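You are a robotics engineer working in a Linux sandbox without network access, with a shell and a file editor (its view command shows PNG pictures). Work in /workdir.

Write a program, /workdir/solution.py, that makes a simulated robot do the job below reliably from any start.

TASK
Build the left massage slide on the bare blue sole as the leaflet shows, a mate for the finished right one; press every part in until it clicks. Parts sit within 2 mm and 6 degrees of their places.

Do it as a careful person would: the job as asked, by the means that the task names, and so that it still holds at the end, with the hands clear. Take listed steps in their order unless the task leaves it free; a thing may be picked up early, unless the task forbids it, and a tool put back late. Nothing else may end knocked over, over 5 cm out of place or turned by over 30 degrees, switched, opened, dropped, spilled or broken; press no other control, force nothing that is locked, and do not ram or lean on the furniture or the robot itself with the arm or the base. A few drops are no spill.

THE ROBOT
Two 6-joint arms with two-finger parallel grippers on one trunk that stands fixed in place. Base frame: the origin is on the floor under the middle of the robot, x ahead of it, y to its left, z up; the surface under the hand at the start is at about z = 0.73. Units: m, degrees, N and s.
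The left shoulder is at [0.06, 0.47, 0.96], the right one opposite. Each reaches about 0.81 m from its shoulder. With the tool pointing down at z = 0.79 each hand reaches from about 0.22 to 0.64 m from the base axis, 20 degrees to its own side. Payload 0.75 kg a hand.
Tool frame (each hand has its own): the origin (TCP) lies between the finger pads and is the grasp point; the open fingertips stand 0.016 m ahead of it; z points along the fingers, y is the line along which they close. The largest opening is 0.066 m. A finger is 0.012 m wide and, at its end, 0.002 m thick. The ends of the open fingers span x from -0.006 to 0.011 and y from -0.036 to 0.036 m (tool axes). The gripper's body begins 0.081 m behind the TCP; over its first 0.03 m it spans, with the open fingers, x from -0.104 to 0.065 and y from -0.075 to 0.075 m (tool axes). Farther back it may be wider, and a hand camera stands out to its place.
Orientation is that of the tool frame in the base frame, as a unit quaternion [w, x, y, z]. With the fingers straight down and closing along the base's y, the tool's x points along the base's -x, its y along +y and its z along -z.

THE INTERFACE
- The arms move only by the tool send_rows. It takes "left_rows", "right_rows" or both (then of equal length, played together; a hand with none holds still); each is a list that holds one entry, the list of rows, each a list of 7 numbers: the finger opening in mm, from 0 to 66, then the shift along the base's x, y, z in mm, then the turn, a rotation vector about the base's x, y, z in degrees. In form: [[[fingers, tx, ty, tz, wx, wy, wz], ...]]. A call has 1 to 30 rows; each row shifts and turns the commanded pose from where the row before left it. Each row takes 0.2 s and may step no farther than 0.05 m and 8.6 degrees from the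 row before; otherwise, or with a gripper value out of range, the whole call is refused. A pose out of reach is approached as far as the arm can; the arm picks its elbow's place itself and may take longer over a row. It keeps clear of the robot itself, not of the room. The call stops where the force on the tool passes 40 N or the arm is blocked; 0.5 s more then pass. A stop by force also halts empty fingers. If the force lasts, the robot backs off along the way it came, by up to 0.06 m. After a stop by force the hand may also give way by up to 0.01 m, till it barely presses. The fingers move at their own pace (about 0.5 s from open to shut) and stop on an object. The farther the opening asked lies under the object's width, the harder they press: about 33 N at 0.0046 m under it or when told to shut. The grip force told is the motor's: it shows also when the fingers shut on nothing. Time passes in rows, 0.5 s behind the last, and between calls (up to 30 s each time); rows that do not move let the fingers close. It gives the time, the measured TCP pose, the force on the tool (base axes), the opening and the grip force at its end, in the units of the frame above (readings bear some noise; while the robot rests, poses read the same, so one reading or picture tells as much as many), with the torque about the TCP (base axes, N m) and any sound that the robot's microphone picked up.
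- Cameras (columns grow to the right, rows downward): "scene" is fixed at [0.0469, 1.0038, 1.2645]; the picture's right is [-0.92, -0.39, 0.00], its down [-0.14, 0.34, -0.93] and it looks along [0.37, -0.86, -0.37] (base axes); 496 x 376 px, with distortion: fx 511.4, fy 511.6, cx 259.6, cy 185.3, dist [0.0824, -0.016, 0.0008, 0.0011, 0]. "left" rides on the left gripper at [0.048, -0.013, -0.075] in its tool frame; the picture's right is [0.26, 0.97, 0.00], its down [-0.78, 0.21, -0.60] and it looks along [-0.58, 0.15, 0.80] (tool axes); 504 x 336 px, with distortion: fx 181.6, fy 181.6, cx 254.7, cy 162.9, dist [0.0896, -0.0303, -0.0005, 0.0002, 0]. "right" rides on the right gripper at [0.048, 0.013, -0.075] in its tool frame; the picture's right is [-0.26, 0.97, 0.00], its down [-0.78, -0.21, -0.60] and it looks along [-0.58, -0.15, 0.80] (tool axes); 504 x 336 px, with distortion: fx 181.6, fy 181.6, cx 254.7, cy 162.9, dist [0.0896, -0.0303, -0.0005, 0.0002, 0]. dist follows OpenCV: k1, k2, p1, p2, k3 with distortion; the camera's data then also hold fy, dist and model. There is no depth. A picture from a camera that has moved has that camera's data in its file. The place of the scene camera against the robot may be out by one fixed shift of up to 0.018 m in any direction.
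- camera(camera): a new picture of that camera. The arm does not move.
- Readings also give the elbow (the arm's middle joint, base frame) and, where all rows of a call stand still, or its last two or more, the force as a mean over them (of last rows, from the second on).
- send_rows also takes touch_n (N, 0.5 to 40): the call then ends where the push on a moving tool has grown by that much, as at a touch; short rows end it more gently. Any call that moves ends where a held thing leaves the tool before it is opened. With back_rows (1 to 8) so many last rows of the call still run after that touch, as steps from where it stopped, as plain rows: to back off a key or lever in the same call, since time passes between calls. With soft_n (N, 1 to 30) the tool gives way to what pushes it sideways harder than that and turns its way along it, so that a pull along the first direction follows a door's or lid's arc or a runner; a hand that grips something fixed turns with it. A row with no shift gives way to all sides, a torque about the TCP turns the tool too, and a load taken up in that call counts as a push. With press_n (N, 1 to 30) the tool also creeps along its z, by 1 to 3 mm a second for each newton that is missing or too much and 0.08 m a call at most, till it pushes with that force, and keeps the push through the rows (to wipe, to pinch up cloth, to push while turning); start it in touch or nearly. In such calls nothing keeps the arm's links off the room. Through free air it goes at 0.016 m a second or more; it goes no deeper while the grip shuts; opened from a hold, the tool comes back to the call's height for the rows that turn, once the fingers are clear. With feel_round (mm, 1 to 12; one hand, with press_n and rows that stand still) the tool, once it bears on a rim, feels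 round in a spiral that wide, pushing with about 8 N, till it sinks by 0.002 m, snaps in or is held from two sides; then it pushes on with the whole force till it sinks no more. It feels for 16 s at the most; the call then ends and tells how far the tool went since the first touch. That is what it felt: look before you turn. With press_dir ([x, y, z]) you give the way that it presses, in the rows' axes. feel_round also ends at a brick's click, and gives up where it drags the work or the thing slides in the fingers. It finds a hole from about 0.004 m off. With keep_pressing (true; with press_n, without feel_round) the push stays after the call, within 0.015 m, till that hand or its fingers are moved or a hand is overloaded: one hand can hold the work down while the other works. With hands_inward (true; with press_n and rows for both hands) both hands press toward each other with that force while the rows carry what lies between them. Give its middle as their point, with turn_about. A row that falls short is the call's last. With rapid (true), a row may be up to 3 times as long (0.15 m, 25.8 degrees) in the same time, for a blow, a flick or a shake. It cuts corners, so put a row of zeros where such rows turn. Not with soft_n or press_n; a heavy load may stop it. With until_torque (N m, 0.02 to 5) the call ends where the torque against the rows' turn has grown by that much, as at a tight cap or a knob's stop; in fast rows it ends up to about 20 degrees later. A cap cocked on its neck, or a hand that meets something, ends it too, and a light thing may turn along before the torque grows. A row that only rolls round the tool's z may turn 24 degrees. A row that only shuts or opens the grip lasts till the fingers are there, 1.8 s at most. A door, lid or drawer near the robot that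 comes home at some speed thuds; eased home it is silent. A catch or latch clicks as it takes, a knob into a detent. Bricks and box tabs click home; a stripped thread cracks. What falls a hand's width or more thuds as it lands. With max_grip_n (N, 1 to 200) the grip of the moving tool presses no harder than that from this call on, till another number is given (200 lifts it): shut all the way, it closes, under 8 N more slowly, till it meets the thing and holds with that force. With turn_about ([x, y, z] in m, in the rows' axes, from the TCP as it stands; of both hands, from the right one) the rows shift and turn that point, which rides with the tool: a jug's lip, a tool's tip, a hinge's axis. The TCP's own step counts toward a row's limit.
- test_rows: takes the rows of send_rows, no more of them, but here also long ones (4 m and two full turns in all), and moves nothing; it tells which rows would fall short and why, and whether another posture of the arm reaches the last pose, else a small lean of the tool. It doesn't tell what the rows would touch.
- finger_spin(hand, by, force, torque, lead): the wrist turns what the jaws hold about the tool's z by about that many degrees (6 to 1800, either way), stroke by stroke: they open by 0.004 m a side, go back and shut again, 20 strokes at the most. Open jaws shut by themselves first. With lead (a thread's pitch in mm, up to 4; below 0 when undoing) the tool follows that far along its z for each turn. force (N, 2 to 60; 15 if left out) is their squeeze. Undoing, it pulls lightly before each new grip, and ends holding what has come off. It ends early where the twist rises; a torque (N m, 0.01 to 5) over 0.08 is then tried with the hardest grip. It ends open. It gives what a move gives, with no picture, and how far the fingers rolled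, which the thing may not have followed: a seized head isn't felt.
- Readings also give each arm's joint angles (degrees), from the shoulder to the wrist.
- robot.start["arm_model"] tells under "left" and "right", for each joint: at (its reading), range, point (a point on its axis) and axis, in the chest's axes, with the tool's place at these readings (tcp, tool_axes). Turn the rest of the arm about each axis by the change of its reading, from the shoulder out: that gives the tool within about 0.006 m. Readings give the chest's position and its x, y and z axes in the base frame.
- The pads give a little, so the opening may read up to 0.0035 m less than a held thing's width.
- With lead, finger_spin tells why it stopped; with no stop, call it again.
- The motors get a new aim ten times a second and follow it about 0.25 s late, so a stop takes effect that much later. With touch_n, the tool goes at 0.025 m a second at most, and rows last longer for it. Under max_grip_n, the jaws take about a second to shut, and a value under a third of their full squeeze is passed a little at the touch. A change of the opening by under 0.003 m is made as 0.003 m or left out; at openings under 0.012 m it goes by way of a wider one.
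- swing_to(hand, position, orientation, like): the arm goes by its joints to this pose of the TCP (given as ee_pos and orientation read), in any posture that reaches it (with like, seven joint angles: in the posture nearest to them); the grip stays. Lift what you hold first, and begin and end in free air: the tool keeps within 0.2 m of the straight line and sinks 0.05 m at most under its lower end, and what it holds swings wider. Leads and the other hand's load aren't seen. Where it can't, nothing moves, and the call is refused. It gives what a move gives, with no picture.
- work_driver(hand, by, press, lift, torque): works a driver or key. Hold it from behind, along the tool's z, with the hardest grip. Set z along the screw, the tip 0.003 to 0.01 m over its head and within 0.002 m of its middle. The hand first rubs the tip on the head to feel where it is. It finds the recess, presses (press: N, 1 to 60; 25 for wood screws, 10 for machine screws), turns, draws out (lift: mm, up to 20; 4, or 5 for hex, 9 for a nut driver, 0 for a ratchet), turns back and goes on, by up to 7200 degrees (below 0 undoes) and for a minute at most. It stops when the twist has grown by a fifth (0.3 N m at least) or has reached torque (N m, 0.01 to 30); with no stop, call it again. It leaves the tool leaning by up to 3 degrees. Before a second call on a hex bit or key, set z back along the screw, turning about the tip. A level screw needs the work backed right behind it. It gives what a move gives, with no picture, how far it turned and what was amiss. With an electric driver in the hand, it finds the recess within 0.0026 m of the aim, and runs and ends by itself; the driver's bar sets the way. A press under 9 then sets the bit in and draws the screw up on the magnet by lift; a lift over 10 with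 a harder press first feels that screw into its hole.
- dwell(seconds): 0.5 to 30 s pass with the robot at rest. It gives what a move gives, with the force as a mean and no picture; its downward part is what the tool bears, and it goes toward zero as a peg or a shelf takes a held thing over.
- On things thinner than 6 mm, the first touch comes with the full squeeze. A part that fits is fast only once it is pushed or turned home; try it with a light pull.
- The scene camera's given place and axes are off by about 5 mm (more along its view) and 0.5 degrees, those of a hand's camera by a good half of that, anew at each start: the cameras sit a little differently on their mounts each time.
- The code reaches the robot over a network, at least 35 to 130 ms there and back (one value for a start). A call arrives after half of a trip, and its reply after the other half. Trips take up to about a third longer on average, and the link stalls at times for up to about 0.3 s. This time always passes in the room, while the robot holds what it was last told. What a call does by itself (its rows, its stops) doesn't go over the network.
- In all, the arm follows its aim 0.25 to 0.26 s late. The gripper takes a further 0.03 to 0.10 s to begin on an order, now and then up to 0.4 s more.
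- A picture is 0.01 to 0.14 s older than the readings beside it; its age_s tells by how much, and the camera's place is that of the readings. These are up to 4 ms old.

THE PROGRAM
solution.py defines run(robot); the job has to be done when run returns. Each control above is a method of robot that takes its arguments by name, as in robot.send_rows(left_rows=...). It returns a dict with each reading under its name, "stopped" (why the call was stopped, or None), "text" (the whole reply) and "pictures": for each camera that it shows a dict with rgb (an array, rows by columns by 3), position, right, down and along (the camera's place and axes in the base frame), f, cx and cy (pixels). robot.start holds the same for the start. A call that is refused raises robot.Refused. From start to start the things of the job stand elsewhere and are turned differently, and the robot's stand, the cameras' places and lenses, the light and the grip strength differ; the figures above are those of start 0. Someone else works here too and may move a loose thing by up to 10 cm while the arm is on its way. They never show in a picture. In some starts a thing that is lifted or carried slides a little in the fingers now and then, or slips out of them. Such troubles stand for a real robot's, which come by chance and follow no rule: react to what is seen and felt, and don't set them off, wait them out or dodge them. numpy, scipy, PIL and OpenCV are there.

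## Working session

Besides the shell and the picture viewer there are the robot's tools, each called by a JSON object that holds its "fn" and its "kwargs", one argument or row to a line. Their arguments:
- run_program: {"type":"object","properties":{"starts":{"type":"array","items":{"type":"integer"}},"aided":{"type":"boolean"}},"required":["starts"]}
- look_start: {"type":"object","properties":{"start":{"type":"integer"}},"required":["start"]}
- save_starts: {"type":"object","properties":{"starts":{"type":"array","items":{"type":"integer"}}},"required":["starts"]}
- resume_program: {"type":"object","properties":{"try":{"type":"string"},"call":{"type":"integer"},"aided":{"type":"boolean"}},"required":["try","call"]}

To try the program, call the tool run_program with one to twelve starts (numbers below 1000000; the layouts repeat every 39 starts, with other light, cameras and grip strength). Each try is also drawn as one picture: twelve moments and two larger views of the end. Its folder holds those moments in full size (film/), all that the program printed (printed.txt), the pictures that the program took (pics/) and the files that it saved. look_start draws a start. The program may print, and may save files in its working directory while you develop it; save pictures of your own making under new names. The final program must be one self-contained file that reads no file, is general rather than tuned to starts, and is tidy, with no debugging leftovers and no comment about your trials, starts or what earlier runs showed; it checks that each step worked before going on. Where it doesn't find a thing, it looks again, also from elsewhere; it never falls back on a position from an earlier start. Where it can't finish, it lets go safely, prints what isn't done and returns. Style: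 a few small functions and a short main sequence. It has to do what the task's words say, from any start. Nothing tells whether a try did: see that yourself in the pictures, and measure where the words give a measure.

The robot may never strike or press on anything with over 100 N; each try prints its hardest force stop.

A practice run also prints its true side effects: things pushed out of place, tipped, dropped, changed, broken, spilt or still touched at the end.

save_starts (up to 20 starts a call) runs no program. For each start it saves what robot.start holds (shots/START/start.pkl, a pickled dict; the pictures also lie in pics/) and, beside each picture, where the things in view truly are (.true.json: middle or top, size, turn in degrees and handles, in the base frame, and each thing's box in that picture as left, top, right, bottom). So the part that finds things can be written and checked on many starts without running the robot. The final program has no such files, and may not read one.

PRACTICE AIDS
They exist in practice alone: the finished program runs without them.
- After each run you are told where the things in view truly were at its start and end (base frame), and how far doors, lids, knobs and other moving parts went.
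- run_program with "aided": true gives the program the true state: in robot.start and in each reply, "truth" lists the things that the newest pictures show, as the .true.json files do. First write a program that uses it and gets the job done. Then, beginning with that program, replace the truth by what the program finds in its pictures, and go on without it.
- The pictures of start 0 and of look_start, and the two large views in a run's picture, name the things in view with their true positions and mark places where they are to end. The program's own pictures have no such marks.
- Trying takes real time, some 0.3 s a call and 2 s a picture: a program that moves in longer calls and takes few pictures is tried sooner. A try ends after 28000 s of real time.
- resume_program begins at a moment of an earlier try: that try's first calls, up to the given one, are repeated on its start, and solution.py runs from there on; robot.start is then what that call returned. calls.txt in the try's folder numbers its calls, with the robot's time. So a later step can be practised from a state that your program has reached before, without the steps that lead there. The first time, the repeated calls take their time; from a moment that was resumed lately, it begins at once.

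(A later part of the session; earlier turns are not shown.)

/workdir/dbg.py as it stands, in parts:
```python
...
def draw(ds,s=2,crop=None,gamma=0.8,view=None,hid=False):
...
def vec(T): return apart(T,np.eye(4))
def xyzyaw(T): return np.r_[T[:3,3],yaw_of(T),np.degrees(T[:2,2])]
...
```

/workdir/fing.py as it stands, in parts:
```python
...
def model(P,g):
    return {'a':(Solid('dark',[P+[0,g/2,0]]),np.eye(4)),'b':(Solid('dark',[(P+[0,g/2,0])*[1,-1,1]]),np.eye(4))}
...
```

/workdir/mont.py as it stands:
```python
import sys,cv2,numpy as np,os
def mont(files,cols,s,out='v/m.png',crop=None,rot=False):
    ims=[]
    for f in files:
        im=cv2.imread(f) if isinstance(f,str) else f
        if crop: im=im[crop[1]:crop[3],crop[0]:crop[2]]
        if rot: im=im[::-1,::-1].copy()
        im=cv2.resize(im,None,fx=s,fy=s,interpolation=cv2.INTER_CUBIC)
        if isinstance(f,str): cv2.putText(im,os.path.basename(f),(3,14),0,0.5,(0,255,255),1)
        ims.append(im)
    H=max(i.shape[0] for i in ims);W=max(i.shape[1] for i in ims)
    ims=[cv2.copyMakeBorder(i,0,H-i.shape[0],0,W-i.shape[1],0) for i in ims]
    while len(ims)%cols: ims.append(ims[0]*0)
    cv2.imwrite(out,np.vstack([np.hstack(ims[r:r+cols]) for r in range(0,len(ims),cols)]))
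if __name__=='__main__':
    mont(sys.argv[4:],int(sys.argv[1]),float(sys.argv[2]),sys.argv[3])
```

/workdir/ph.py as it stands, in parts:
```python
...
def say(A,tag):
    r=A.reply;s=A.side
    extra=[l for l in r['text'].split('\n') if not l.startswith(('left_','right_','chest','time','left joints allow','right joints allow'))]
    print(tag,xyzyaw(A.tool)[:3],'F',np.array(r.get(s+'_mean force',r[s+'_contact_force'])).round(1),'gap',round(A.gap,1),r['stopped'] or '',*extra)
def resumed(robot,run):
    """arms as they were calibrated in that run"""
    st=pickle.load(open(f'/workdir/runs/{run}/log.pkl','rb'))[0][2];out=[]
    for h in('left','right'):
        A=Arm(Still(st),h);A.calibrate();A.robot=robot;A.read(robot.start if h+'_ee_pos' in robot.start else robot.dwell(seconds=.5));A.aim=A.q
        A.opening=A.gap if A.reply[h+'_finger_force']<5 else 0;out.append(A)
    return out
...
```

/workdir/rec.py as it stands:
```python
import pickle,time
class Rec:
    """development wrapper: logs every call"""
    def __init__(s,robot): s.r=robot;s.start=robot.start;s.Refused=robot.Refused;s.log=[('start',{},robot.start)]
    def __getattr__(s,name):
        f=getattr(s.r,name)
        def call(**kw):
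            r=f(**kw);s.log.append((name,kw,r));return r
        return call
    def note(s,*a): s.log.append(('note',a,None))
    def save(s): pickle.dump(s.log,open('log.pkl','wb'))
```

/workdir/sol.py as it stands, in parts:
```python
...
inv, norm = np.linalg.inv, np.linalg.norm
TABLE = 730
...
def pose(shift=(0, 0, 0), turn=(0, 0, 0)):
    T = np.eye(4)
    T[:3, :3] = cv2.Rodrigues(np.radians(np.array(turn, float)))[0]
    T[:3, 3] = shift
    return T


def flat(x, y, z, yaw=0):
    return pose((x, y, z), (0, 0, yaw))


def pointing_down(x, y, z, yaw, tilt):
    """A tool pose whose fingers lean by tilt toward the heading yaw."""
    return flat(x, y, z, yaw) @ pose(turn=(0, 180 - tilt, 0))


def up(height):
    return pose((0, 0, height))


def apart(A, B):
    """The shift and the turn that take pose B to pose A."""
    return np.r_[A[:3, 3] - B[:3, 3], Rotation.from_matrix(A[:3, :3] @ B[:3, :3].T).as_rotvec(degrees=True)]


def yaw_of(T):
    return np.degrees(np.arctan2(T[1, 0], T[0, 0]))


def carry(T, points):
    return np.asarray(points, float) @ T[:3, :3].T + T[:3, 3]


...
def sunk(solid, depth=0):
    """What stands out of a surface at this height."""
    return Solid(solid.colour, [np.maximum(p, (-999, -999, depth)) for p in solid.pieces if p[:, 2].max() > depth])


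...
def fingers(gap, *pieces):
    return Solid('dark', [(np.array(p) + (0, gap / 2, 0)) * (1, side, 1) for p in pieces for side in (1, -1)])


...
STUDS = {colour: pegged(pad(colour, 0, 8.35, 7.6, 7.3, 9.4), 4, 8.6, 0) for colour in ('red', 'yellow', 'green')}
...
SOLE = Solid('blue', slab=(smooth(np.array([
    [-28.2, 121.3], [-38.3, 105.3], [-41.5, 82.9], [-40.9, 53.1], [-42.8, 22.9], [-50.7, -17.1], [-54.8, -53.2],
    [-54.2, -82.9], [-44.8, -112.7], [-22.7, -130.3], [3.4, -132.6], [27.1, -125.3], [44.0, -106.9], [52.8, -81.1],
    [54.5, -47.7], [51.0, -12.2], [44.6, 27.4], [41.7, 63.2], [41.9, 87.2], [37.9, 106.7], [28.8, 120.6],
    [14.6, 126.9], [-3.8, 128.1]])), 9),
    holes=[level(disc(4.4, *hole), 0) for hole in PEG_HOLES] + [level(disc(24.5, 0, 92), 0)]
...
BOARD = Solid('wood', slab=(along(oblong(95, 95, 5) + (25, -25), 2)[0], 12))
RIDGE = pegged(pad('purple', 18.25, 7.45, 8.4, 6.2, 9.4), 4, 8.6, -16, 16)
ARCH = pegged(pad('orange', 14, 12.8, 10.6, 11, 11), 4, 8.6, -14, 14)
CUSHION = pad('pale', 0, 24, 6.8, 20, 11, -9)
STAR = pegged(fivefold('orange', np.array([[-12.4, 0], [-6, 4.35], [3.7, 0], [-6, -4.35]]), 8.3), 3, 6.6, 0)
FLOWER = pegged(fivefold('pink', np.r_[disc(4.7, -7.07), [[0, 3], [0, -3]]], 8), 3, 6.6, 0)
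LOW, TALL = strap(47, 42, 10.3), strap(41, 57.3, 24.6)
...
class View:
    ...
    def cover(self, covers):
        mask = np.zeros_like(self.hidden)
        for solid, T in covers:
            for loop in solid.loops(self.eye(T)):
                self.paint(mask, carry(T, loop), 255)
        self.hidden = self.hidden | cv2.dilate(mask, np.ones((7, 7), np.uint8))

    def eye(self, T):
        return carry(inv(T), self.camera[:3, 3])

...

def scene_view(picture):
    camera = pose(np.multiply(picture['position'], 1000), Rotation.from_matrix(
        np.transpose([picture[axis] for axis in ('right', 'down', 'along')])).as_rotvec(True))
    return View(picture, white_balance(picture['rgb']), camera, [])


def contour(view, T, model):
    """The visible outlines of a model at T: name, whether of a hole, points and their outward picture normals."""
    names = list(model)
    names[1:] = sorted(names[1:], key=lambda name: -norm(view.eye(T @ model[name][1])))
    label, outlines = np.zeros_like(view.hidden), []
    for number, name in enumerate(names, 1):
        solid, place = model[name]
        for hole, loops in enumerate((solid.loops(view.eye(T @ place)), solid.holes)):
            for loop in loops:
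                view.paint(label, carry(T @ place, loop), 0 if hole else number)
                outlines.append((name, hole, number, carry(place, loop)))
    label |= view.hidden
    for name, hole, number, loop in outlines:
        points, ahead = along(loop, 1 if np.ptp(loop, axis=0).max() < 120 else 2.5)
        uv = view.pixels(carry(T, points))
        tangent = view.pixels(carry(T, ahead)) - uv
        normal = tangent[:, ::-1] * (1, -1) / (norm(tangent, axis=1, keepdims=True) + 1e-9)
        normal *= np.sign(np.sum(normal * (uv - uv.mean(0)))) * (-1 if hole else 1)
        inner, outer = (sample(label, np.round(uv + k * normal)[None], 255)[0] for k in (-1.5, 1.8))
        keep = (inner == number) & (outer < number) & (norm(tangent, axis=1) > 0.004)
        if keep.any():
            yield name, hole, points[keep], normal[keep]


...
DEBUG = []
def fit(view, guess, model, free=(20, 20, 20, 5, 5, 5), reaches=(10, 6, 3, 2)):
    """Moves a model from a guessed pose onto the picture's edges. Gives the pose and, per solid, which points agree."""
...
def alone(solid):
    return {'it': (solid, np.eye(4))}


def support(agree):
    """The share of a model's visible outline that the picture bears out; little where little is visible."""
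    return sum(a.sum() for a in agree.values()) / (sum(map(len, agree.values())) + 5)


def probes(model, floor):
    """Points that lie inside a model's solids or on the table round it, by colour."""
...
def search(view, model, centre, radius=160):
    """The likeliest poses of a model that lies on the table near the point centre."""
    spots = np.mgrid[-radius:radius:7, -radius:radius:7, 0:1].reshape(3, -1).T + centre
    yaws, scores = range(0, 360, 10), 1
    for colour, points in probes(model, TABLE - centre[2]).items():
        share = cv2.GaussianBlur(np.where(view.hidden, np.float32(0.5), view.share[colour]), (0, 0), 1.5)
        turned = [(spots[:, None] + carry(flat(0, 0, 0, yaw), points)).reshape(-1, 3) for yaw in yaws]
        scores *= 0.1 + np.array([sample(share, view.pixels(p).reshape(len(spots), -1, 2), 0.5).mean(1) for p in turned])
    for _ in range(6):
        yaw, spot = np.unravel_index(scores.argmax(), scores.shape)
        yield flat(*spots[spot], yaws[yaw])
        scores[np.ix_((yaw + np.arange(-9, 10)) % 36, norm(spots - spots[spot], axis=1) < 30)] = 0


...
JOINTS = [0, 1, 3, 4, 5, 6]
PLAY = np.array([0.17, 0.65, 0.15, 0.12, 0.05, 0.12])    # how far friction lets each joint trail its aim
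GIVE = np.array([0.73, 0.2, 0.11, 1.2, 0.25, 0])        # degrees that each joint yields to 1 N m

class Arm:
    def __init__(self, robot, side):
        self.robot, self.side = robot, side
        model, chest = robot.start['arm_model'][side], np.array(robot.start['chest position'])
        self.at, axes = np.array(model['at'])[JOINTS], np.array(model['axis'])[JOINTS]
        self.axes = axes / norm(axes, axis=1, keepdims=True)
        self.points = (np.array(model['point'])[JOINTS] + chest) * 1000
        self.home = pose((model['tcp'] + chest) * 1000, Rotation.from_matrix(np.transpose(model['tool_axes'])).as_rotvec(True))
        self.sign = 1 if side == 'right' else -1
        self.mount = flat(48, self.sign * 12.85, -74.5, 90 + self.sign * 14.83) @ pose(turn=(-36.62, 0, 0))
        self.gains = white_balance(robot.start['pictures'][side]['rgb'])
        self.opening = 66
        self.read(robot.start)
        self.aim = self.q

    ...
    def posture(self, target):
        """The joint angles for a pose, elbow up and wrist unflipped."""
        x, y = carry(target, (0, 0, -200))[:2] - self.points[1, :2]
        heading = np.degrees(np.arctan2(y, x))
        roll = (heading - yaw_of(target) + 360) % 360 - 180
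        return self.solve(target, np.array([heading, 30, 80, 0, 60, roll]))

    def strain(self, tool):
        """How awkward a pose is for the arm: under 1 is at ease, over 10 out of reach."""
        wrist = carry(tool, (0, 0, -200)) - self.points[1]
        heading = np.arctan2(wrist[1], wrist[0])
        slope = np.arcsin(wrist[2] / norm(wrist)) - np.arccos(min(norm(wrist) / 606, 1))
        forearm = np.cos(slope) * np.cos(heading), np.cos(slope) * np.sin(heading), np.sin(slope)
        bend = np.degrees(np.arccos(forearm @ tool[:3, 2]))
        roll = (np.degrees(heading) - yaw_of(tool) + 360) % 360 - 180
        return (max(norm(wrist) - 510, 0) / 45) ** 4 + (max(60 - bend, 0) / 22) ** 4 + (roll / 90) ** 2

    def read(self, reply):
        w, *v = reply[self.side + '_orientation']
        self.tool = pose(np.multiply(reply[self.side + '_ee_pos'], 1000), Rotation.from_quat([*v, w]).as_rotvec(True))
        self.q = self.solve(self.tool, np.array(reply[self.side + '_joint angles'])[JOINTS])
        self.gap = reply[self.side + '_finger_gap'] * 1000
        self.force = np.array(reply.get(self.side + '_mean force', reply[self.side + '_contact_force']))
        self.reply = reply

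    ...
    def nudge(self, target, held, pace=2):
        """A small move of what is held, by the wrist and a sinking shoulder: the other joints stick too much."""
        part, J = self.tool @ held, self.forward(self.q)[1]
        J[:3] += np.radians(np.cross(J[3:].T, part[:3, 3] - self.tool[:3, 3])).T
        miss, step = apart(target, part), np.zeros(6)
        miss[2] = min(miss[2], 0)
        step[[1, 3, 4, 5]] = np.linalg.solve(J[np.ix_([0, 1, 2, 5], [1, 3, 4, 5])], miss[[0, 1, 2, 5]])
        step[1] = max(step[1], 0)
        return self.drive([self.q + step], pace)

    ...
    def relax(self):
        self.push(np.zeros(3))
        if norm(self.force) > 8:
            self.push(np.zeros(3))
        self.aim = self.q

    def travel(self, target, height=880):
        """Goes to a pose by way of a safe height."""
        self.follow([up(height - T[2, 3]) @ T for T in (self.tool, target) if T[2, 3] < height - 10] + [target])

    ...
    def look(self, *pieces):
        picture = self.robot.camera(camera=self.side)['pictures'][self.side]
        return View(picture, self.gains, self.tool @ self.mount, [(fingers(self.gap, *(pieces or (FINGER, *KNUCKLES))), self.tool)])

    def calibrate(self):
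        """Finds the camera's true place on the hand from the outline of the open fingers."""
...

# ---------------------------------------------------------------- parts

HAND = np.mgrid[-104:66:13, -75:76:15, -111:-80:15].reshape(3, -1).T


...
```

```bash
cd /workdir && python - <<'E'
s=open('sol.py').read()
s=s[:s.index("# ---------------------------------------------------------------- parts")]
s=s.replace("PLAY = np.array([0.17, 0.65, 0.15, 0.12, 0.05, 0.12])","PLAY = np.array([0.17, 0.9, 0.2, 0.15, 0.1, 0.15])")
s=s.replace('''        return (max(norm(wrist) - 510, 0) / 45) ** 4 + (max(60 - bend, 0) / 22) ** 4 + (roll / 90) ** 2
''','''        trunk = max(180 - carry(tool, HAND)[:, 0].min(), 0)
        return ((max(norm(wrist) - 510, 0) / 45) ** 4 + max(norm(wrist) - 590, 0) * 2 + (max(60 - bend, 0) / 22) ** 4
                + (roll / 90) ** 2 + max(abs(roll) - 155, 0) + trunk)
''')
s=s.replace("GIVE = np.array(","HAND = np.mgrid[-104:66:13, -75:76:15, -111:-80:15].reshape(3, -1).T\nGIVE = np.array(")
s=s.replace('''        yield flat(*spots[spot], yaws[yaw])''','''        if scores[yaw, spot] < 0.45 ** len(colours):
            break
        yield flat(*spots[spot], yaws[yaw])''')
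s=s.replace("    yaws, scores = range(0, 360, 10), 1\n    for colour, points in probes(model, TABLE - centre[2]).items():","    yaws, colours, scores = range(0, 360, 10), probes(model, TABLE - centre[2]), 1\n    for colour, points in colours.items():")
a=s.index("def scene_view");b=s.index("def contour(");s=s[:a]+s[b:]
s=s.replace("        miss[2] = min(miss[2], 0)\n","        miss[:3] = *0.7 * miss[:2], min(miss[2], 0)\n")
s=s.replace("        self.opening = 66\n","        self.opening, self.part, self.held = 66, None, None\n")
s+='''# ---------------------------------------------------------------- things and parts

class Trouble(Exception):
    pass


class Thing:
    """What lies loose on the table, with the parts that sit on it. It is first looked for round the point zone."""

    def __init__(self, name, solid, zone, aside=0, rival=None):
        self.name, self.model, self.pose, self.height = name, {name: (solid, np.eye(4))}, flat(*zone), zone[2]
        self.aside, self.rival, self.found = aside, rival, False


class Part:
    """ways: (yaw, x, width) of its grips; turns: the yaws that leave it alike; lead: how far it slides in."""

    def __init__(self, name, solid, rest, seat, ways, turns, lead=9, height=2.5):
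        self.name, self.solid, self.rest, self.seat = name, solid, rest, seat
        self.ways, self.turns, self.lead, self.height = ways, turns, lead, height


ANY, HALF, FIFTH = range(0, 360, 10), (0, 180), range(0, 360, 72)


def stud(colour, place, x, y):
    rest = flat(dict(red=-50, yellow=0, green=50)[colour], place, 0)
    return Part(f'{colour} stud at {x}, {y}', STUDS[colour], rest, flat(x, y, 0), [(yaw, 0, 17) for yaw in ANY], ANY)


def oval(name, solid, rest, seat, width, length):
    return Part(name, solid, rest, seat, [(yaw, 0, length if yaw % 180 else width) for yaw in range(0, 360, 90)], HALF)


def charm(name, solid, rest, seat, x):
    ways = [(yaw + half, -x if half else x, 24) for yaw in FIFTH for half in HALF]
    return Part(name, solid, rest, seat, ways, FIFTH, lead=7, height=2)


HEEL = Part('heel cushion', CUSHION, np.eye(4), flat(0, 92, -2), [(yaw, 0, 48) for yaw in ANY], ANY, lead=11, height=5)
PADS = [oval('toe ridge', RIDGE, flat(85, -90, 0), flat(-3, -105, 0), 15, 52),
        oval('arch pad', ARCH, flat(100, 30, 0, 90), flat(-17, 20, 0, 90), 26, 54)]
ROWS = [stud('red', -50, 28, -75), stud('yellow', -50, 0, -75), stud('red', 0, -28, -75),
        stud('yellow', 0, 28, -44), stud('green', 50, 0, -44), stud('yellow', 50, -28, -44),
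        stud('green', -50, 20, -10), stud('red', 50, 20, 20), stud('green', 0, 20, 50)]
STRAPS = [Part('low strap', LOW, np.eye(4), flat(0, -62, 0), [(yaw, 0, 34) for yaw in HALF], HALF, height=34),
          Part('tall strap', TALL, np.eye(4), flat(0, -16, 0), [(yaw, 0, 34) for yaw in HALF], HALF, height=49)]
CHARMS = [charm('flower', FLOWER, flat(-50, -100, 0), flat(0, -62, 44.1), -2.2),
          charm('star', STAR, flat(0, -100, 0), flat(0, -16, 59.4), -3.9)]
WORK_SPOT = flat(365, -45, 750, -90)    # where both arms reach the whole sole


# ---------------------------------------------------------------- looking

WIDE = (20, 14, 10, 6, 3, 2)


def overlook(arm, x, y, aside):
    """A pose from which the hand's camera sees the table round a point; with aside, slantwise from the right."""
    heading = np.degrees(np.arctan2(y - arm.points[1, 1], x - arm.points[1, 0])) + aside
    poses = [(abs(tilt - aside / 2) / 10, pointing_down(x, y, 745, heading, tilt) @ pose((50, 0, -260))) for tilt in range(0, 46, 5)]
    return min(poses, key=lambda option: option[0] + arm.strain(option[1]))[1]


def match(view, thing):
    """Whether a search of this picture turns the thing up."""
    best = 0.72
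    for guess in list(search(view, thing.model, (*thing.pose[:2, 3], thing.height))):
        T, agree = fit(view, guess, thing.model, (15, 15, 8, 3, 3, 10), WIDE[1:])
        if support(agree) > best and not (thing.rival and support(fit(view, T, alone(thing.rival))[1]) > support(agree)):
            best, thing.pose, thing.found = support(agree), T, True
    return thing.found


def find(arm, thing):
    thing.found = False
    x, y = thing.pose[:2, 3]
    for dx, dy, turn in (0, 0, 0), (70, 0, -20), (-70, 0, 20), (0, 70, 0), (0, -70, 0), (0, 0, -50):
        arm.travel(overlook(arm, x + dx, y + dy, thing.aside + turn))
        if match(arm.look(), thing):
            return
    raise Trouble(f'the {thing.name} is not to be found')


def observe(arm, thing):
    """Takes a picture and corrects the pose of a thing, and of the part in the fingers."""
    view = arm.look()
    if arm.part:
        T, agree = fit(view, arm.tool @ arm.gripped, alone(arm.part.solid), (1.5, 1.5, 1.5, 1, 1, 1), (6, 4, 3, 2))
        arm.held = inv(arm.tool) @ T
        view.cover([(arm.part.solid, T)])
    T, agree = fit(view, thing.pose, thing.model, (20, 20, 10, 4, 4, 5), WIDE)
    if support(agree) < 0.6:
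        thing.found = False
        raise Trouble(f'the {thing.name} is not where it was')
    thing.pose = T
    return agree


# ---------------------------------------------------------------- handling

def grasp(x, height, yaw, tilt):
    """The tool's pose on a part, with the fingertips ending at this height in the part's frame."""
    lift = 4.8 * abs(np.sin(np.radians(tilt))) + 2.5 * np.cos(np.radians(tilt))
    return flat(0, 0, 0, yaw) @ pointing_down(x, 0, height + lift, 0, tilt) @ pose((-3, 0, -13.5))


def clearance(tool, obstacles):
    """The gap between the gripper's body and the nearest of some solids."""
    return min([cdist(carry(tool, HAND), carry(T, np.vstack(solid.pieces))).min() for solid, T in obstacles] + [99])


def best_turn(arm, part, seat, grip):
    """Of the ways round that a part can be seated, the easiest for the arm: its strain and the part's pose."""
    return min(((arm.strain(T @ grip), T) for T in (seat @ flat(0, 0, 0, turn) for turn in part.turns)), key=lambda o: o[0])


def plan(arm, part, places, seat=None, obstacles=()):
    """The grip that suits the arm best at all these poses of a part and at its seat, and its width."""
    options = []
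    for (yaw, x, width), tilt in product(part.ways, range(-10, 41, 5)):
        grip = grasp(x, part.height, yaw, tilt)
        cost = ((tilt - 5) / 25) ** 2 + max(arm.strain(T @ grip) for T in places)
        if cost < 60:
            cost += (max(30 - clearance(places[0] @ grip, obstacles), 0) / 8) ** 3
            cost += 0 if seat is None else best_turn(arm, part, seat, grip)[0]
        options.append((cost, grip, width))
    cost, grip, width = min(options, key=lambda option: option[0])
    if cost > 60:
        raise Trouble(f'the {part.name} is out of reach')
    return grip, width


def take(arm, thing, place, grip, width):
    """Closes the fingers on what sits at this place on a thing."""
    arm.opening = min(width + 22, 66)
    arm.travel(up(70) @ thing.pose @ place @ grip)
    planned = thing.pose
    for height in 30, 12, 4:
        observe(arm, thing)
        if norm(apart(thing.pose, planned)[:2]) > 35:
            raise Trouble(f'the {thing.name} has moved')
        arm.follow([thing.pose @ place @ up(height) @ grip], pace=height / 2)
    for _ in range(8):
        miss = apart(thing.pose @ place @ grip, arm.tool)
        if miss[2] > -0.8 or arm.force[2] > 6:
            break
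        arm.nudge(thing.pose @ place @ up(max(-miss[2] - 2.5, 0)), inv(grip))
    arm.grip(0)
    if not width - 5 < arm.gap < width + 3:
        let_go(arm, width)
        raise Trouble(f'the grip on the {thing.name} missed')


def let_go(arm, width):
    arm.relax()
    arm.grip(min(width + 9, 66))
    arm.part = None
    arm.follow([up(20) @ arm.tool, up(45) @ arm.tool], pace=8)


def pick(arm, part, source, sole, obstacles):
    grip, arm.width = plan(arm, part, [source.pose @ part.rest], sole.pose @ part.seat, obstacles)
    take(arm, source, part.rest, grip, arm.width)
    T = source.pose @ part.rest
    try:
        observe(arm, source)
    except Trouble:
        pass
    arm.part, arm.gripped = part, inv(arm.tool) @ source.pose @ part.rest
    arm.held = arm.gripped
    source.model.pop(part.name)
    arm.follow([source.pose @ part.rest @ up(height) @ inv(arm.held) for height in (14, 40)], pace=4)


def enter(arm, seat, offset):
    """Lowers the held part in small steps, keeping it over its seat. Whether it has slid in."""
    lead = arm.part.lead
    for _ in range(25):
        at = (inv(seat) @ arm.tool @ arm.held)[:3, 3]
        if at[2] < lead - 3.5 or arm.force[2] > 6.5:
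            break
        lined_up = norm(at[:2] - offset) < 0.8 or abs(at[2] - lead - 1.5) > 1.5
        arm.nudge(seat @ pose((*offset, at[2] - max(1.2 * lined_up, (at[2] - lead - 2) / 2))), arm.held)
    return at[2] < lead - 3.5


def insert(arm, sole):
    part = arm.part
    place = inv(sole.pose) @ best_turn(arm, part, sole.pose @ part.seat, inv(arm.held))[1]
    arm.travel(up(50) @ sole.pose @ place @ inv(arm.held))
    outward = (inv(sole.pose @ place) @ [*arm.tool[:2, 3] - arm.points[1, :2], 0, 0])[:2]
    for shift in 0, 0, 1, -1, 0, 2, -2, 0:
        for height in 16, 7:
            observe(arm, sole)
            arm.follow([sole.pose @ place @ up(part.lead + height) @ inv(arm.held)], pace=height / 2)
        observe(arm, sole)
        if enter(arm, sole.pose @ place, shift * outward / norm(outward)):
            return place
        arm.follow([up(25) @ arm.tool], pace=4)
    raise Trouble(f'the {part.name} does not go in')


def press(arm):
    """Pushes down, harder and harder, until a click is heard."""
    for force in 8, 12, 16, 20, 24, 28, 32, 34:
        if 'snap' in arm.push(np.array([0, 0, force]))['text']:
            return True
    return False


def mount(arm, part, source, sole, obstacles=()):
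    for _ in range(6):
        try:
            if not sole.found:
                find(arm, sole)
            if not arm.part:
                if not source.found:
                    find(arm, source)
                pick(arm, part, source, sole, obstacles)
            place = insert(arm, sole)
            break
        except Trouble as trouble:
            print('  trouble:', trouble)
            last = trouble
    else:
        raise last
    clicked = press(arm)
    let_go(arm, arm.width)
    sole.model[part.name] = sunk(part.solid, max(-part.seat[2, 3], 0)), place
    agree = observe(arm, sole)
    print('DONE' if clicked else 'NOCLICK', part.name, round(support({0: agree.get(part.name, [])}), 2) if part.name in agree else None)


def slide(arm, sole, handle, goal):
    """Slides the sole to a pose by one of its parts, in strokes of a sixth of a turn at the most."""
    place = sole.model[handle.name][1]
    for _ in range(5):
        now = flat(*sole.pose[:3, 3], yaw_of(sole.pose)) @ place
        left = apart(goal @ place, now)
        if norm(left[:2]) < 15 and abs(left[5]) < 8:
            return
        share = 1 / np.ceil(abs(left[5]) / 62 + 0.01)
        path = [flat(*now[:2, 3] + t * left[:2] * (share == 1), now[2, 3], yaw_of(now) + t * share * left[5]) for t in np.linspace(0, 1, 7)]
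        grip, width = plan(arm, handle, path[::3])
        take(arm, sole, place, grip, width)
        hold = inv(flat(*(sole.pose @ place)[:3, 3], yaw_of(sole.pose @ place))) @ arm.tool
        rise = (sole.pose @ place)[2, 3] - now[2, 3]
        arm.follow([up(rise + 4) @ T @ hold for T in path], pace=8)
        arm.push(np.array([0, 0, 4]))
        sole.pose = arm.tool @ inv(grip) @ inv(place)
        let_go(arm, width)
        observe(arm, sole)
    raise Trouble('the sole does not slide')


def park(arm):
    arm.travel(pointing_down(300, -360 * arm.sign, 960, 0, 0))


def setup(robot):
    left, right = Arm(robot, 'left'), Arm(robot, 'right')
    left.calibrate(), right.calibrate()
    sole, board = Thing('sole', SOLE, (480, -110, 750)), Thing('board', BOARD, (500, 200, 742))
    board.model.update({part.name: (sunk(part.solid), part.rest) for part in PADS + ROWS + CHARMS})
    cushion = Thing(HEEL.name, CUSHION, (610, -320, 739))
    straps = [Thing('low strap', LOW, (480, -340, 739), 60, TALL), Thing('tall strap', TALL, (530, -370, 739), 60, LOW)]
    return left, right, sole, board, cushion, straps


def steps(left, right, sole, board, cushion, straps):
    home = []

    def survey():
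        park(left)
        for thing in (sole, *straps):
            find(right, thing)
        home.append(sole.pose)
    yield survey
    yield lambda: mount(right, HEEL, cushion, sole, [strap.model[strap.name][:1] + (strap.pose,) for strap in straps])
    yield lambda: (slide(right, sole, HEEL, WORK_SPOT), park(right))
    for part in PADS + ROWS:
        yield lambda: mount(left, part, board, sole)
    yield lambda: park(left)
    for part, strap in zip(STRAPS, straps):
        yield lambda: mount(right, part, strap, sole)
    yield lambda: park(right)
    for part in CHARMS:
        yield lambda: mount(left, part, board, sole)
    yield lambda: park(left)
'''
open('sol.py','w').write(s)
E
cat > harness.py <<'E'
"""development only: logs, debug pictures and check points round sol.py"""
import sys,pickle,os,time,traceback,glob
sys.path.insert(0,'/workdir')
from dbg import *
from rec import Rec
import sol
LOG=[];N=[0];CALLS=[0]
def log(*a): LOG.append(' '.join(map(str,a)))
def r1(x): return ' '.join(f'{v:.1f}' for v in np.ravel(x))
def wrap(obj,name,after=None,before=None):
    f=getattr(obj,name)
    def g(*a,**k):
        if before: before(*a,**k)
        r=f(*a,**k)
        if after: after(r,*a,**k)
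        return r
    setattr(obj,name,g)
def shot(tag):
    if not sol.DEBUG: return
    N[0]+=1;v=sol.DEBUG[-1]['view'];ds=[d for d in sol.DEBUG if d['view'] is v]
    if tag.startswith('match'): ds=[max(ds,key=lambda d:np.mean(d['seen']&(abs(d['r'])<1)))]
    cv2.imwrite(f'd{N[0]:03d}_{tag}.jpg'.replace(' ','').replace(',','_'),draw(ds),[1,85])
    out=' '.join(f"[{np.mean(d['seen']&(abs(d['r'])<1)):.2f} n{len(d['r'])}]" for d in ds);sol.DEBUG.clear();return f'd{N[0]} {out}'
def rel(arm):
    if getattr(arm,'part',None) and W: return vec(inv(W[0][2].pose@arm.part.seat)@arm.tool@arm.held)
W=[]
def install():
    f=sol.observe
    def observe(arm,thing,*a,**k):
        try: return f(arm,thing,*a,**k)
        finally: log('  see',thing.name,r1(xyzyaw(thing.pose)),shot(thing.name),*(['rel',r1(rel(arm)),'| slip',r1(vec(inv(arm.gripped)@arm.held))] if arm.part else []))
    sol.observe=observe
    wrap(sol,'match',lambda r,v,t,*a:log('  match',t.name,r,r1(xyzyaw(t.pose)),shot('match'+t.name)))
    def state(arm):
        x=[l for l in arm.reply['text'].split('\n') if not l.startswith(('left_','right_','chest','time','left joints allow','right joints allow'))]
        e=rel(arm);return (r1(e[:3]) if e is not None else 'tcp '+r1(arm.tool[:3,3]))+f' F{arm.force[2]:.0f} '+' '.join(x)[:200]
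    def nudge(r,arm,*a,**k):
        if LOG[-1].startswith('    nudge'): LOG[-1]+='| '+state(arm)
        else: log('    nudge',state(arm))
    wrap(Arm,'nudge',nudge)
    def push(r,arm,f,*a,**k):
        if LOG[-1].startswith('    push'): LOG[-1]+=f'| {f[2]:.0f}: '+state(arm)
        else: log(f'    push {f[2]:.0f}:',state(arm))
    wrap(Arm,'push',push)
    def follow(r,arm,t,*a,**k):
        s=state(arm);e=apart(arm.tool,t[-1])
        if os.environ.get('ALL') or norm(e[:3])>14 or norm(e[3:])>3 or arm.force[2]>6.5 or not s.endswith(' '): log('    follow err',r1(e),s,'q',r1(arm.q))
    wrap(Arm,'follow',follow)
    wrap(Arm,'grip',lambda r,arm,o,**k:log('    grip',round(o),'gap',round(arm.gap,1),state(arm)))
    wrap(sol,'plan',lambda r,arm,part,places,*a,**k:log('plan',part.name,'w',r[1],'tilt',round(np.degrees(np.arcsin(norm(r[0][:2,2])))),'q',r1(arm.posture(places[0]@r[0]))))
def runner(first=0,last=99,base=None):
    def run(robot):
        robot=Rec(robot);install();t0=time.time()
        sol.print=lambda *a:(log(*a),print(*a))
        if base:
            w=pickle.load(open(f'/workdir/runs/{base}/cp{first}.pkl','rb'))
            for A in w[:2]: A.robot=robot
        else: w=sol.setup(robot)
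        W.append(w)
        try:
            for i,step in enumerate(sol.steps(*w)):
                if not first<=i<=last+1: continue
                for A in w[:2]: A.robot=None
                pickle.dump(w,open(f'cp{i}.pkl','wb'))
                for A in w[:2]: A.robot=robot
                log(f'== step {i} after call',sum(e[0] not in('start','note') for e in robot.log),'real',round(time.time()-t0))
                if i<=last: step()
        except Exception as e: log(traceback.format_exc());print('FAILED',repr(e))
        finally:
            robot.save();open('log.txt','w').write('\n'.join(LOG)+'\n')
    return run
E
cat > solution.py <<'E'
import sys; sys.path.insert(0,'/workdir')
import harness
run=harness.runner(0,5)
E
```

```text
(no output)
```

{"fn": "run_program", "kwargs": {
  "starts": [0]
}}

```text
start 0: the program ran to its end; ended at 330 s after 189 calls; force stops 0; side effects: none; picture: runs/021_start0/film.png
truly, at the start (base frame, m): bare blue sole middle [0.451, -0.105, 0.74], turned 177.0 degrees; heel cushion middle [0.657, -0.356, 0.74], turned 167.0 degrees; arch pad middle [0.683, 0.246, 0.743], turned 173.0 degrees; toe ridge middle [0.655, 0.129, 0.742], turned 173.0 degrees; red massage stud middle [0.536, 0.283, 0.743], turned 173.0 degrees; yellow massage stud middle [0.586, 0.278, 0.743], turned 173.0 degrees; red massage stud middle [0.531, 0.234, 0.743], turned 173.0 degrees; yellow massage stud middle [0.58, 0.228, 0.743], turned 173.0 degrees; green massage stud middle [0.636, 0.272, 0.743], turned 173.0 degrees; yellow massage stud middle [0.575, 0.178, 0.743], turned 173.0 degrees; green massage stud middle [0.63, 0.222, 0.743], turned 173.0 degrees; red massage stud middle [0.525, 0.184, 0.743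], turned 173.0 degrees; green massage stud middle [0.624, 0.173, 0.743], turned 173.0 degrees; low slide strap middle [0.42, -0.356, 0.756], turned -169.0 degrees; tall slide strap middle [0.558, -0.387, 0.764], turned -178.0 degrees; flower charm middle [0.519, 0.134, 0.742], turned 173.0 degrees
truly, at the end (base frame, m): bare blue sole middle [0.361, -0.048, 0.74], turned 90.0 degrees; heel cushion middle [0.455, -0.048, 0.749], turned 126.0 degrees; arch pad middle [0.383, -0.031, 0.752], turned 89.0 degrees; toe ridge middle [0.258, -0.045, 0.751], turned 90.0 degrees; red massage stud middle [0.535, 0.284, 0.743], turned 173.0 degrees; yellow massage stud middle [0.584, 0.278, 0.743], turned 173.0 degrees; red massage stud middle [0.529, 0.234, 0.743], turned 173.0 degrees; yellow massage stud middle [0.578, 0.229, 0.743], turned 173.0 degrees; green massage stud middle [0.634, 0.272, 0.743], turned 173.0 degrees; yellow massage stud middle [0.572, 0.179, 0.743], turned 173.0 degrees; green massage stud middle [0.629, 0.223, 0.743], turned 173.0 degrees; red massage stud middle [0.288, -0.076, 0.751], turned -171.0 degrees; green massage stud middle [0.623, 0.173, 0.743], turned 173.0 degrees; low slide strap middle [0.42, -0.356, 0.756], turned -169.0 degrees; tall slide strap middle [0.558, -0.387, 0.764], turned -178.0 degrees; flower charm middle [0.516, 0.135, 0.742], turned 173.0 degrees
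  trouble: the grip on the heel cushion missed
DONE heel cushion 0.57
DONE toe ridge 0.85
  trouble: the board is not where it was
DONE arch pad 0.96
DONE red stud at 28, -75 0.93
```

```bash
cd /workdir && cut -c1-420 runs/021_start0/log.txt
```

```text
== step 0 after call 2 real 3
  match sole True 464.3 -114.2 746.1 -3.8 -2.7 2.9 d1 [1.00 n957]
  match low strap True 405.8 -366.9 729.2 9.8 1.1 4.6 d2 [0.93 n644]
  match tall strap True 545.8 -392.0 718.9 -178.7 0.8 5.3 d3 [0.87 n580]
== step 1 after call 9 real 24
  match heel cushion True 665.6 -373.2 739.8 111.0 -0.7 0.9 d4 [0.95 n182]
plan heel cushion w 48 tilt 20 q 11.8 54.4 62.8 -11.4 44.1 27.5
    follow err -2.6 -2.5 -15.8 -0.6 1.5 -0.4 tcp 661.0 -375.0 816.7 F2  q 11.7 49.5 61.0 -10.5 52.4 25.9
  see heel cushion 659.2 -354.2 740.9 110.9 -1.0 2.9 d5 [1.00 n146]
    follow err -4.1 0.1 -17.0 -0.4 1.5 0.0 tcp 652.4 -351.2 776.5 F2  q 14.9 52.8 63.0 -14.7 48.0 31.7
  see heel cushion 658.5 -351.5 742.9 112.1 -0.5 3.0 d6 [1.00 n187]
    follow err -7.1 -0.9 -20.3 -0.5 2.3 -0.2 tcp 649.3 -350.4 757.3 F2  q 14.9 54.9 62.5 -14.2 47.5 30.5
  see heel cushion 657.9 -350.4 742.6 112.6 1.1 1.9 d7 [0.95 n184]
    grip 0 gap 0.0 tcp 660.6 -348.1 771.1 F1 
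    push 0: tcp 660.4 -348.2 770.7 F1 
    grip 57 gap 57.2 tcp 659.4 -348.9 769.3 F1 
  trouble: the grip on the heel cushion missed
plan heel cushion w 48 tilt 20 q 11.8 53.7 63.0 -1.8 44.8 -0.1
  see heel cushion 665.3 -337.3 739.7 112.8 -0.2 3.0 d8 [0.98 n182]
  see heel cushion 664.6 -334.1 741.0 112.3 -0.6 2.9 d9 [1.00 n189]
  see heel cushion 664.1 -333.1 741.6 111.6 0.4 2.9 d10 [0.99 n187]
    nudge tcp 662.4 -332.4 764.4 F3 
    grip 0 gap 43.9 tcp 663.7 -331.3 764.5 F2 
  see heel cushion 667.9 -332.1 739.6 114.0 -2.9 2.5 d11 [0.93 n148]
  see sole 452.4 -100.1 749.7 -2.6 -3.1 1.3 d12 [0.69 n148] [1.00 n283] rel 18.5 -14.0 47.7 -0.7 2.0 149.0 | slip -0.1 0.0 -0.2 -0.1 0.2 0.0
  see sole 451.2 -99.3 750.1 -2.3 -2.6 1.4 d13 [0.85 n147] [1.00 n266] rel 2.5 -4.2 26.1 -0.7 -0.3 149.2 | slip -0.0 0.0 -0.0 -0.4 0.4 0.0
  see sole 450.9 -98.7 750.3 -2.3 -2.4 1.5 d14 [0.96 n149] [0.99 n192] rel -3.3 -3.6 15.8 1.8 1.5 150.2 | slip 0.6 1.1 1.9 1.1 -0.6 0.0
    nudge -0.1 0.5 16.5 F2 | -0.1 0.6 15.4 F2 | 0.2 0.4 15.1 F2 | -0.2 0.4 13.1 F2 | -0.2 -0.4 10.4 F3 | 0.4 0.2 8.9 F2 | 0.7 0.9 7.5 F2 | 0.5 0.8 7.1 F2 
    push 8: -0.9 -0.8 2.6 F8 | 12: -0.8 -0.6 2.5 F11 | 16: -1.0 -0.9 2.3 F16 | 20: -1.3 -1.1 1.1 F19 heard: snap| 0: -1.5 -1.5 1.1 F6 
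    grip 57 gap 56.7 -2.4 -3.7 -1.4 F2 
  see sole 450.5 -101.2 750.5 -2.7 -2.8 1.3 d15 [0.84 n425]
DONE heel cushion 0.57
== step 2 after call 55 real 153
plan heel cushion w 48 tilt 20 q 47.1 52.3 64.9 9.7 44.4 -26.1
  see sole 450.1 -103.4 750.4 -3.3 -2.0 2.0 d16 [0.91 n252]
  see sole 445.8 -101.1 754.1 -4.8 -0.7 3.6 d17 [0.84 n288]
  see sole 447.5 -100.7 751.6 -3.6 -0.5 2.2 d18 [0.80 n294]
    nudge tcp 453.1 -9.5 771.3 F2 | tcp 452.0 -10.4 767.3 F3 
    grip 0 gap 46.0 tcp 451.8 -10.4 767.0 F3 
    push 4: tcp 452.9 -11.5 769.7 F7 | 0: tcp 452.6 -11.9 769.9 F1 
    grip 57 gap 56.9 tcp 452.8 -12.1 768.7 F0 
  see sole 390.8 -77.6 747.1 -45.6 -3.7 1.2 d19 [0.79 n278]
plan heel cushion w 48 tilt 20 q 49.6 51.6 67.1 -2.7 41.4 6.9
  see sole 388.3 -76.4 750.3 -47.6 -1.8 2.1 d20 [0.97 n198]
  see sole 387.3 -75.7 751.8 -47.0 -0.4 1.6 d21 [0.79 n267]
  see sole 386.2 -75.4 752.0 -47.0 0.0 1.3 d22 [0.82 n271]
    nudge tcp 451.7 -12.7 770.8 F2 
    grip 0 gap 46.0 tcp 452.5 -12.0 771.0 F1 
    push 4: tcp 456.0 -43.3 774.8 F6 | 0: tcp 455.7 -43.8 774.8 F3 
    grip 57 gap 56.9 tcp 456.3 -45.8 774.5 F2 
  see sole 366.9 -48.0 744.4 -89.1 -4.2 1.8 d23 [0.78 n261]
    follow err 5.4 3.0 16.3 1.3 -1.3 -0.5 tcp 305.4 -357.0 976.3 F0  q 24.3 -15.3 122.6 0.7 71.1 24.5
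== step 3 after call 87 real 254
  match board True 585.1 219.9 744.8 -5.9 -1.6 1.4 d24 [0.93 n1315]
plan toe ridge w 15 tilt 40 q 35.6 63.1 51.3 -35.9 32.6 55.1
  see board 578.5 222.2 739.8 -6.5 -0.9 2.0 d25 [0.99 n367]
  see board 577.2 223.7 740.1 -6.4 -0.7 2.0 d26 [0.98 n502]
  see board 577.2 224.5 740.1 -6.4 -0.8 1.9 d27 [0.97 n409]
    grip 0 gap 13.8 tcp 645.7 128.3 763.6 F3 
  see board 577.6 225.4 739.5 -6.4 -1.0 2.2 d28 [0.89 n313]
    follow err 175.4 30.1 68.5 26.9 -83.6 -107.5 -16.6 192.9 112.4 F-3 left hand out of reach, approached as far as the arm can: row 1 (row 1: joint 6 at its end (1 is at the shoulder); short by 0.007 m and 4.0 degrees) q 49.4 37.4 76.1 13.3 35.1 175.4
  see sole 364.4 -58.5 753.4 -88.2 -2.1 0.1 d29 [0.96 n72] [1.00 n178] rel -29.3 191.1 106.0 83.5 18.8 -111.3 | slip 0.0 0.3 0.4 -0.5 0.1 -0.2
    follow err -2.5 68.1 6.6 3.3 1.3 11.4 -69.5 0.7 31.5 F-6  q 64.5 27.9 114.4 75.9 5.9 -87.1
  see sole 368.4 -44.7 752.9 -87.2 -0.8 0.0 d30 [0.72 n74] [0.87 n417] rel -57.7 -3.0 29.5 0.3 3.3 10.9 | slip 0.1 0.7 0.4 -0.4 -0.1 0.4
  see sole 366.6 -46.2 751.2 -87.1 -0.7 0.1 d31 [0.81 n74] [0.94 n680] rel -0.3 4.0 22.4 0.6 -0.3 -0.2 | slip 0.8 0.5 -0.2 -0.1 0.1 0.2
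    nudge 1.3 1.1 18.4 F3 | 0.8 0.6 15.3 F2 | 0.3 0.5 13.3 F2 | 0.3 0.3 12.5 F3 | -1.4 -1.1 9.2 F3 | 0.7 -0.7 9.7 F3 | 0.4 -0.4 8.8 F3 | 0.5 -0.1 8.4 F3 | 0.3 -0.2 6.9 F3 | -0.7 0.4 4.6 F2 
    push 8: -2.2 -0.3 0.5 F7 | 12: -1.8 -0.5 0.2 F10 | 16: -1.9 -0.5 -0.7 F14 heard: snap| 0: -1.9 -0.6 -0.5 F4 
    grip 24 gap 23.9 -2.1 -0.6 -0.5 F0 
  see sole 366.3 -46.7 752.0 -88.1 -0.7 0.4 d32 [0.94 n874]
DONE toe ridge 0.85
== step 4 after call 124 real 386
plan arch pad w 54 tilt 25 q 21.5 61.2 50.9 -7.0 42.3 19.6
    follow err -359.1 -233.4 -46.7 -19.7 -14.1 -63.5 tcp 317.9 11.8 784.1 F3  q 53.2 36.0 111.3 122.1 23.6 -132.0
  see board 577.6 225.4 739.5 -6.4 -1.0 2.2 None
  trouble: the board is not where it was
  match board True 586.5 219.8 744.8 -5.7 -1.4 1.1 d33 [0.92 n1113]
plan arch pad w 54 tilt 30 q 22.5 59.9 53.9 -13.4 36.3 25.8
  see board 581.6 223.4 744.8 -5.7 -0.6 1.3 d34 [1.00 n254]
  see board 580.5 224.2 744.0 -5.6 -1.1 1.3 d35 [1.00 n288]
  see board 580.1 225.4 743.3 -5.8 -1.5 1.5 d36 [0.99 n300]
    grip 0 gap 52.5 tcp 676.0 246.9 764.9 F2 
  see board 580.6 225.3 742.3 -5.8 -2.4 1.7 d37 [0.92 n243]
  see sole 364.7 -55.2 752.9 -88.4 -0.7 1.1 d38 [0.69 n126] [0.87 n735] rel 1.7 7.2 54.4 0.8 1.7 0.2 | slip 0.6 -1.4 -1.0 0.3 0.6 0.3
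  see sole 364.8 -54.4 752.4 -88.4 -0.6 1.3 d39 [0.57 n126] [0.79 n531] rel 1.0 0.7 25.4 -0.7 0.4 -0.1 | slip 0.6 -1.1 -0.5 -0.4 0.5 0.2
  see sole 364.4 -53.7 752.2 -88.3 -0.6 1.2 d40 [0.55 n124] [0.75 n434] rel -1.2 1.1 13.1 0.3 -0.0 -0.1 | slip 0.7 -1.1 -0.7 -0.4 0.5 0.3
    nudge 0.8 -1.2 12.7 F2 | 1.0 -0.3 11.5 F2 | 0.0 -0.8 11.5 F2 | -0.1 -0.9 11.3 F2 | 0.2 -0.3 10.7 F1 | 0.6 -0.0 9.3 F2 | 0.5 -0.1 8.5 F3 | 0.1 -0.6 7.7 F3 | -0.1 0.2 5.8 F3 | -0.4 0.5 4.0 F3 
    push 8: -0.8 1.5 1.2 F6 | 12: -0.7 1.5 0.9 F12 | 16: -0.5 1.5 -0.1 F15 heard: snap| 0: -0.5 1.5 0.1 F3 
    grip 63 gap 63.4 -1.1 2.4 -0.6 F1 
  see sole 363.7 -52.3 752.7 -88.3 -0.7 1.0 d41 [0.84 n849]
DONE arch pad 0.96
== step 5 after call 162 real 523
plan red stud at 28, -75 w 17 tilt 15 q 27.0 47.1 77.0 18.3 46.6 -70.7
  see board 581.2 226.9 744.0 -4.9 -1.2 1.0 d42 [0.99 n591]
  see board 580.6 227.8 743.9 -4.8 -1.2 0.9 d43 [0.98 n573]
  see board 580.0 228.3 744.0 -4.9 -1.3 0.9 d44 [0.94 n495]
    nudge tcp 523.8 184.7 762.2 F3 
    grip 0 gap 15.6 tcp 524.0 184.3 762.1 F3 
  see board 578.9 228.6 744.0 -5.0 -1.3 0.9 d45 [0.93 n295]
  see sole 358.0 -54.8 750.5 -89.1 -0.2 1.7 d46 [0.50 n32] [0.90 n880] rel 2.3 7.3 52.4 2.8 -0.7 100.1 | slip -0.0 -0.7 -0.0 -0.2 -0.1 0.0
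  see sole 358.6 -52.9 750.9 -88.8 -0.4 1.8 d47 [0.53 n34] [0.93 n654] rel -2.3 0.0 19.2 0.9 0.3 100.1 | slip 0.0 -0.6 -0.1 -0.2 -0.1 0.0
  see sole 358.7 -52.4 750.9 -88.8 -0.4 1.7 d48 [0.65 n34] [0.91 n597] rel -2.8 -1.7 12.1 -0.1 0.8 99.8 | slip -0.0 -0.4 0.3 -0.2 0.0 0.0
    nudge -2.7 -1.8 9.2 F6 | -0.1 -1.0 8.4 F5 | 0.7 -0.5 4.9 F3 
    push 8: -0.7 0.2 1.4 F6 | 12: -0.8 0.3 1.0 F11 | 16: -0.7 0.5 -0.4 F17 heard: snap| 0: -1.1 0.4 -0.2 F1 
    grip 26 gap 26.5 -1.3 0.1 0.6 F1 
  see sole 358.8 -52.9 750.5 -89.1 -0.1 1.5 d49 [0.95 n836]
DONE red stud at 28, -75 0.93
== step 6 after call 189 real 619
```

```bash
cd /workdir && R=runs/021_start0; python mont.py 3 0.52 v/m.png $R/d002* $R/d003* $R/d015* $R/d018* $R/d040* $R/d047*; python - <<'E'
import pickle
L=pickle.load(open('runs/021_start0/log.pkl','rb'))
print(sum(len(kw.get('left_rows',kw.get('right_rows'))[0]) for n,kw,r in L if n=='send_rows'),sum(n=='send_rows' for n,_,_ in L))
E
sed -n 160,192p runs/021_start0/calls.txt | tr '\n' ';'
```

```text
1127 137
160 280.2 s send_rows;161 283.0 s send_rows;162 283.1 s camera;163 288.2 s send_rows;164 288.4 s camera;165 290.4 s send_rows;166 290.6 s camera;167 292.8 s send_rows;168 292.9 s camera;169 295.1 s send_rows;170 296.8 s send_rows;171 298.4 s send_rows;172 298.5 s camera;173 302.3 s send_rows;174 307.3 s send_rows;175 307.4 s camera;176 309.8 s send_rows;177 309.9 s camera;178 311.9 s send_rows;179 312.0 s camera;180 313.9 s send_rows;181 315.6 s send_rows;182 317.0 s send_rows;183 319.1 s send_rows;184 321.1 s send_rows;185 323.1 s send_rows;186 325.1 s send_rows;187 326.8 s send_rows;188 329.4 s send_rows;189 329.6 s camera;
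```

View /workdir/v/m.png

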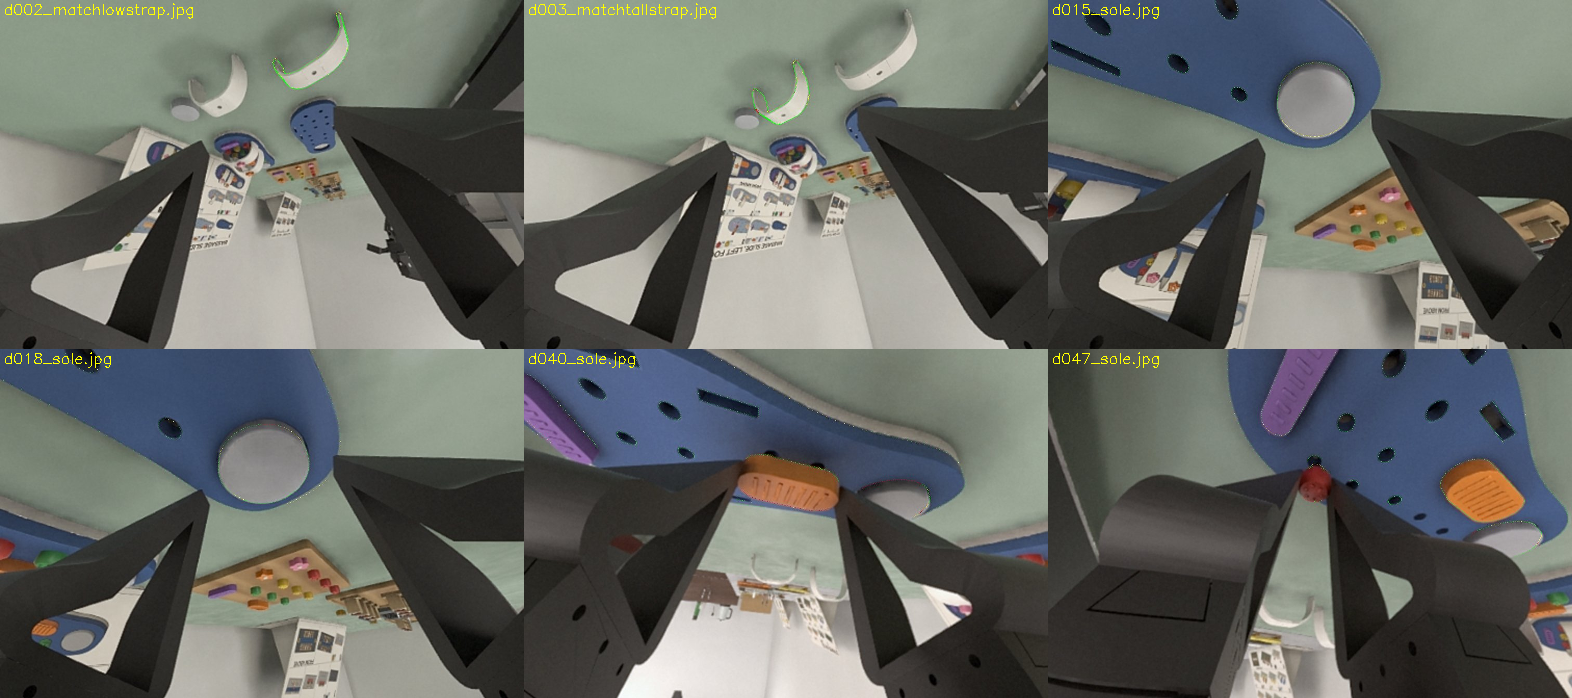

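```bash
cd /workdir && R=runs/021_start0; python - <<'E'
from mont import *
import glob
f=lambda n:cv2.imread(glob.glob(f'runs/021_start0/d{n:03d}*')[0])
mont([f(15)[80:320,390:640],f(18)[100:340,380:630],f(40)[160:400,390:640],f(47)[160:400,390:640],f(31)[160:400,390:640],f(44)[160:400,390:640]],3,2)
E
```

```text
(no output)
```

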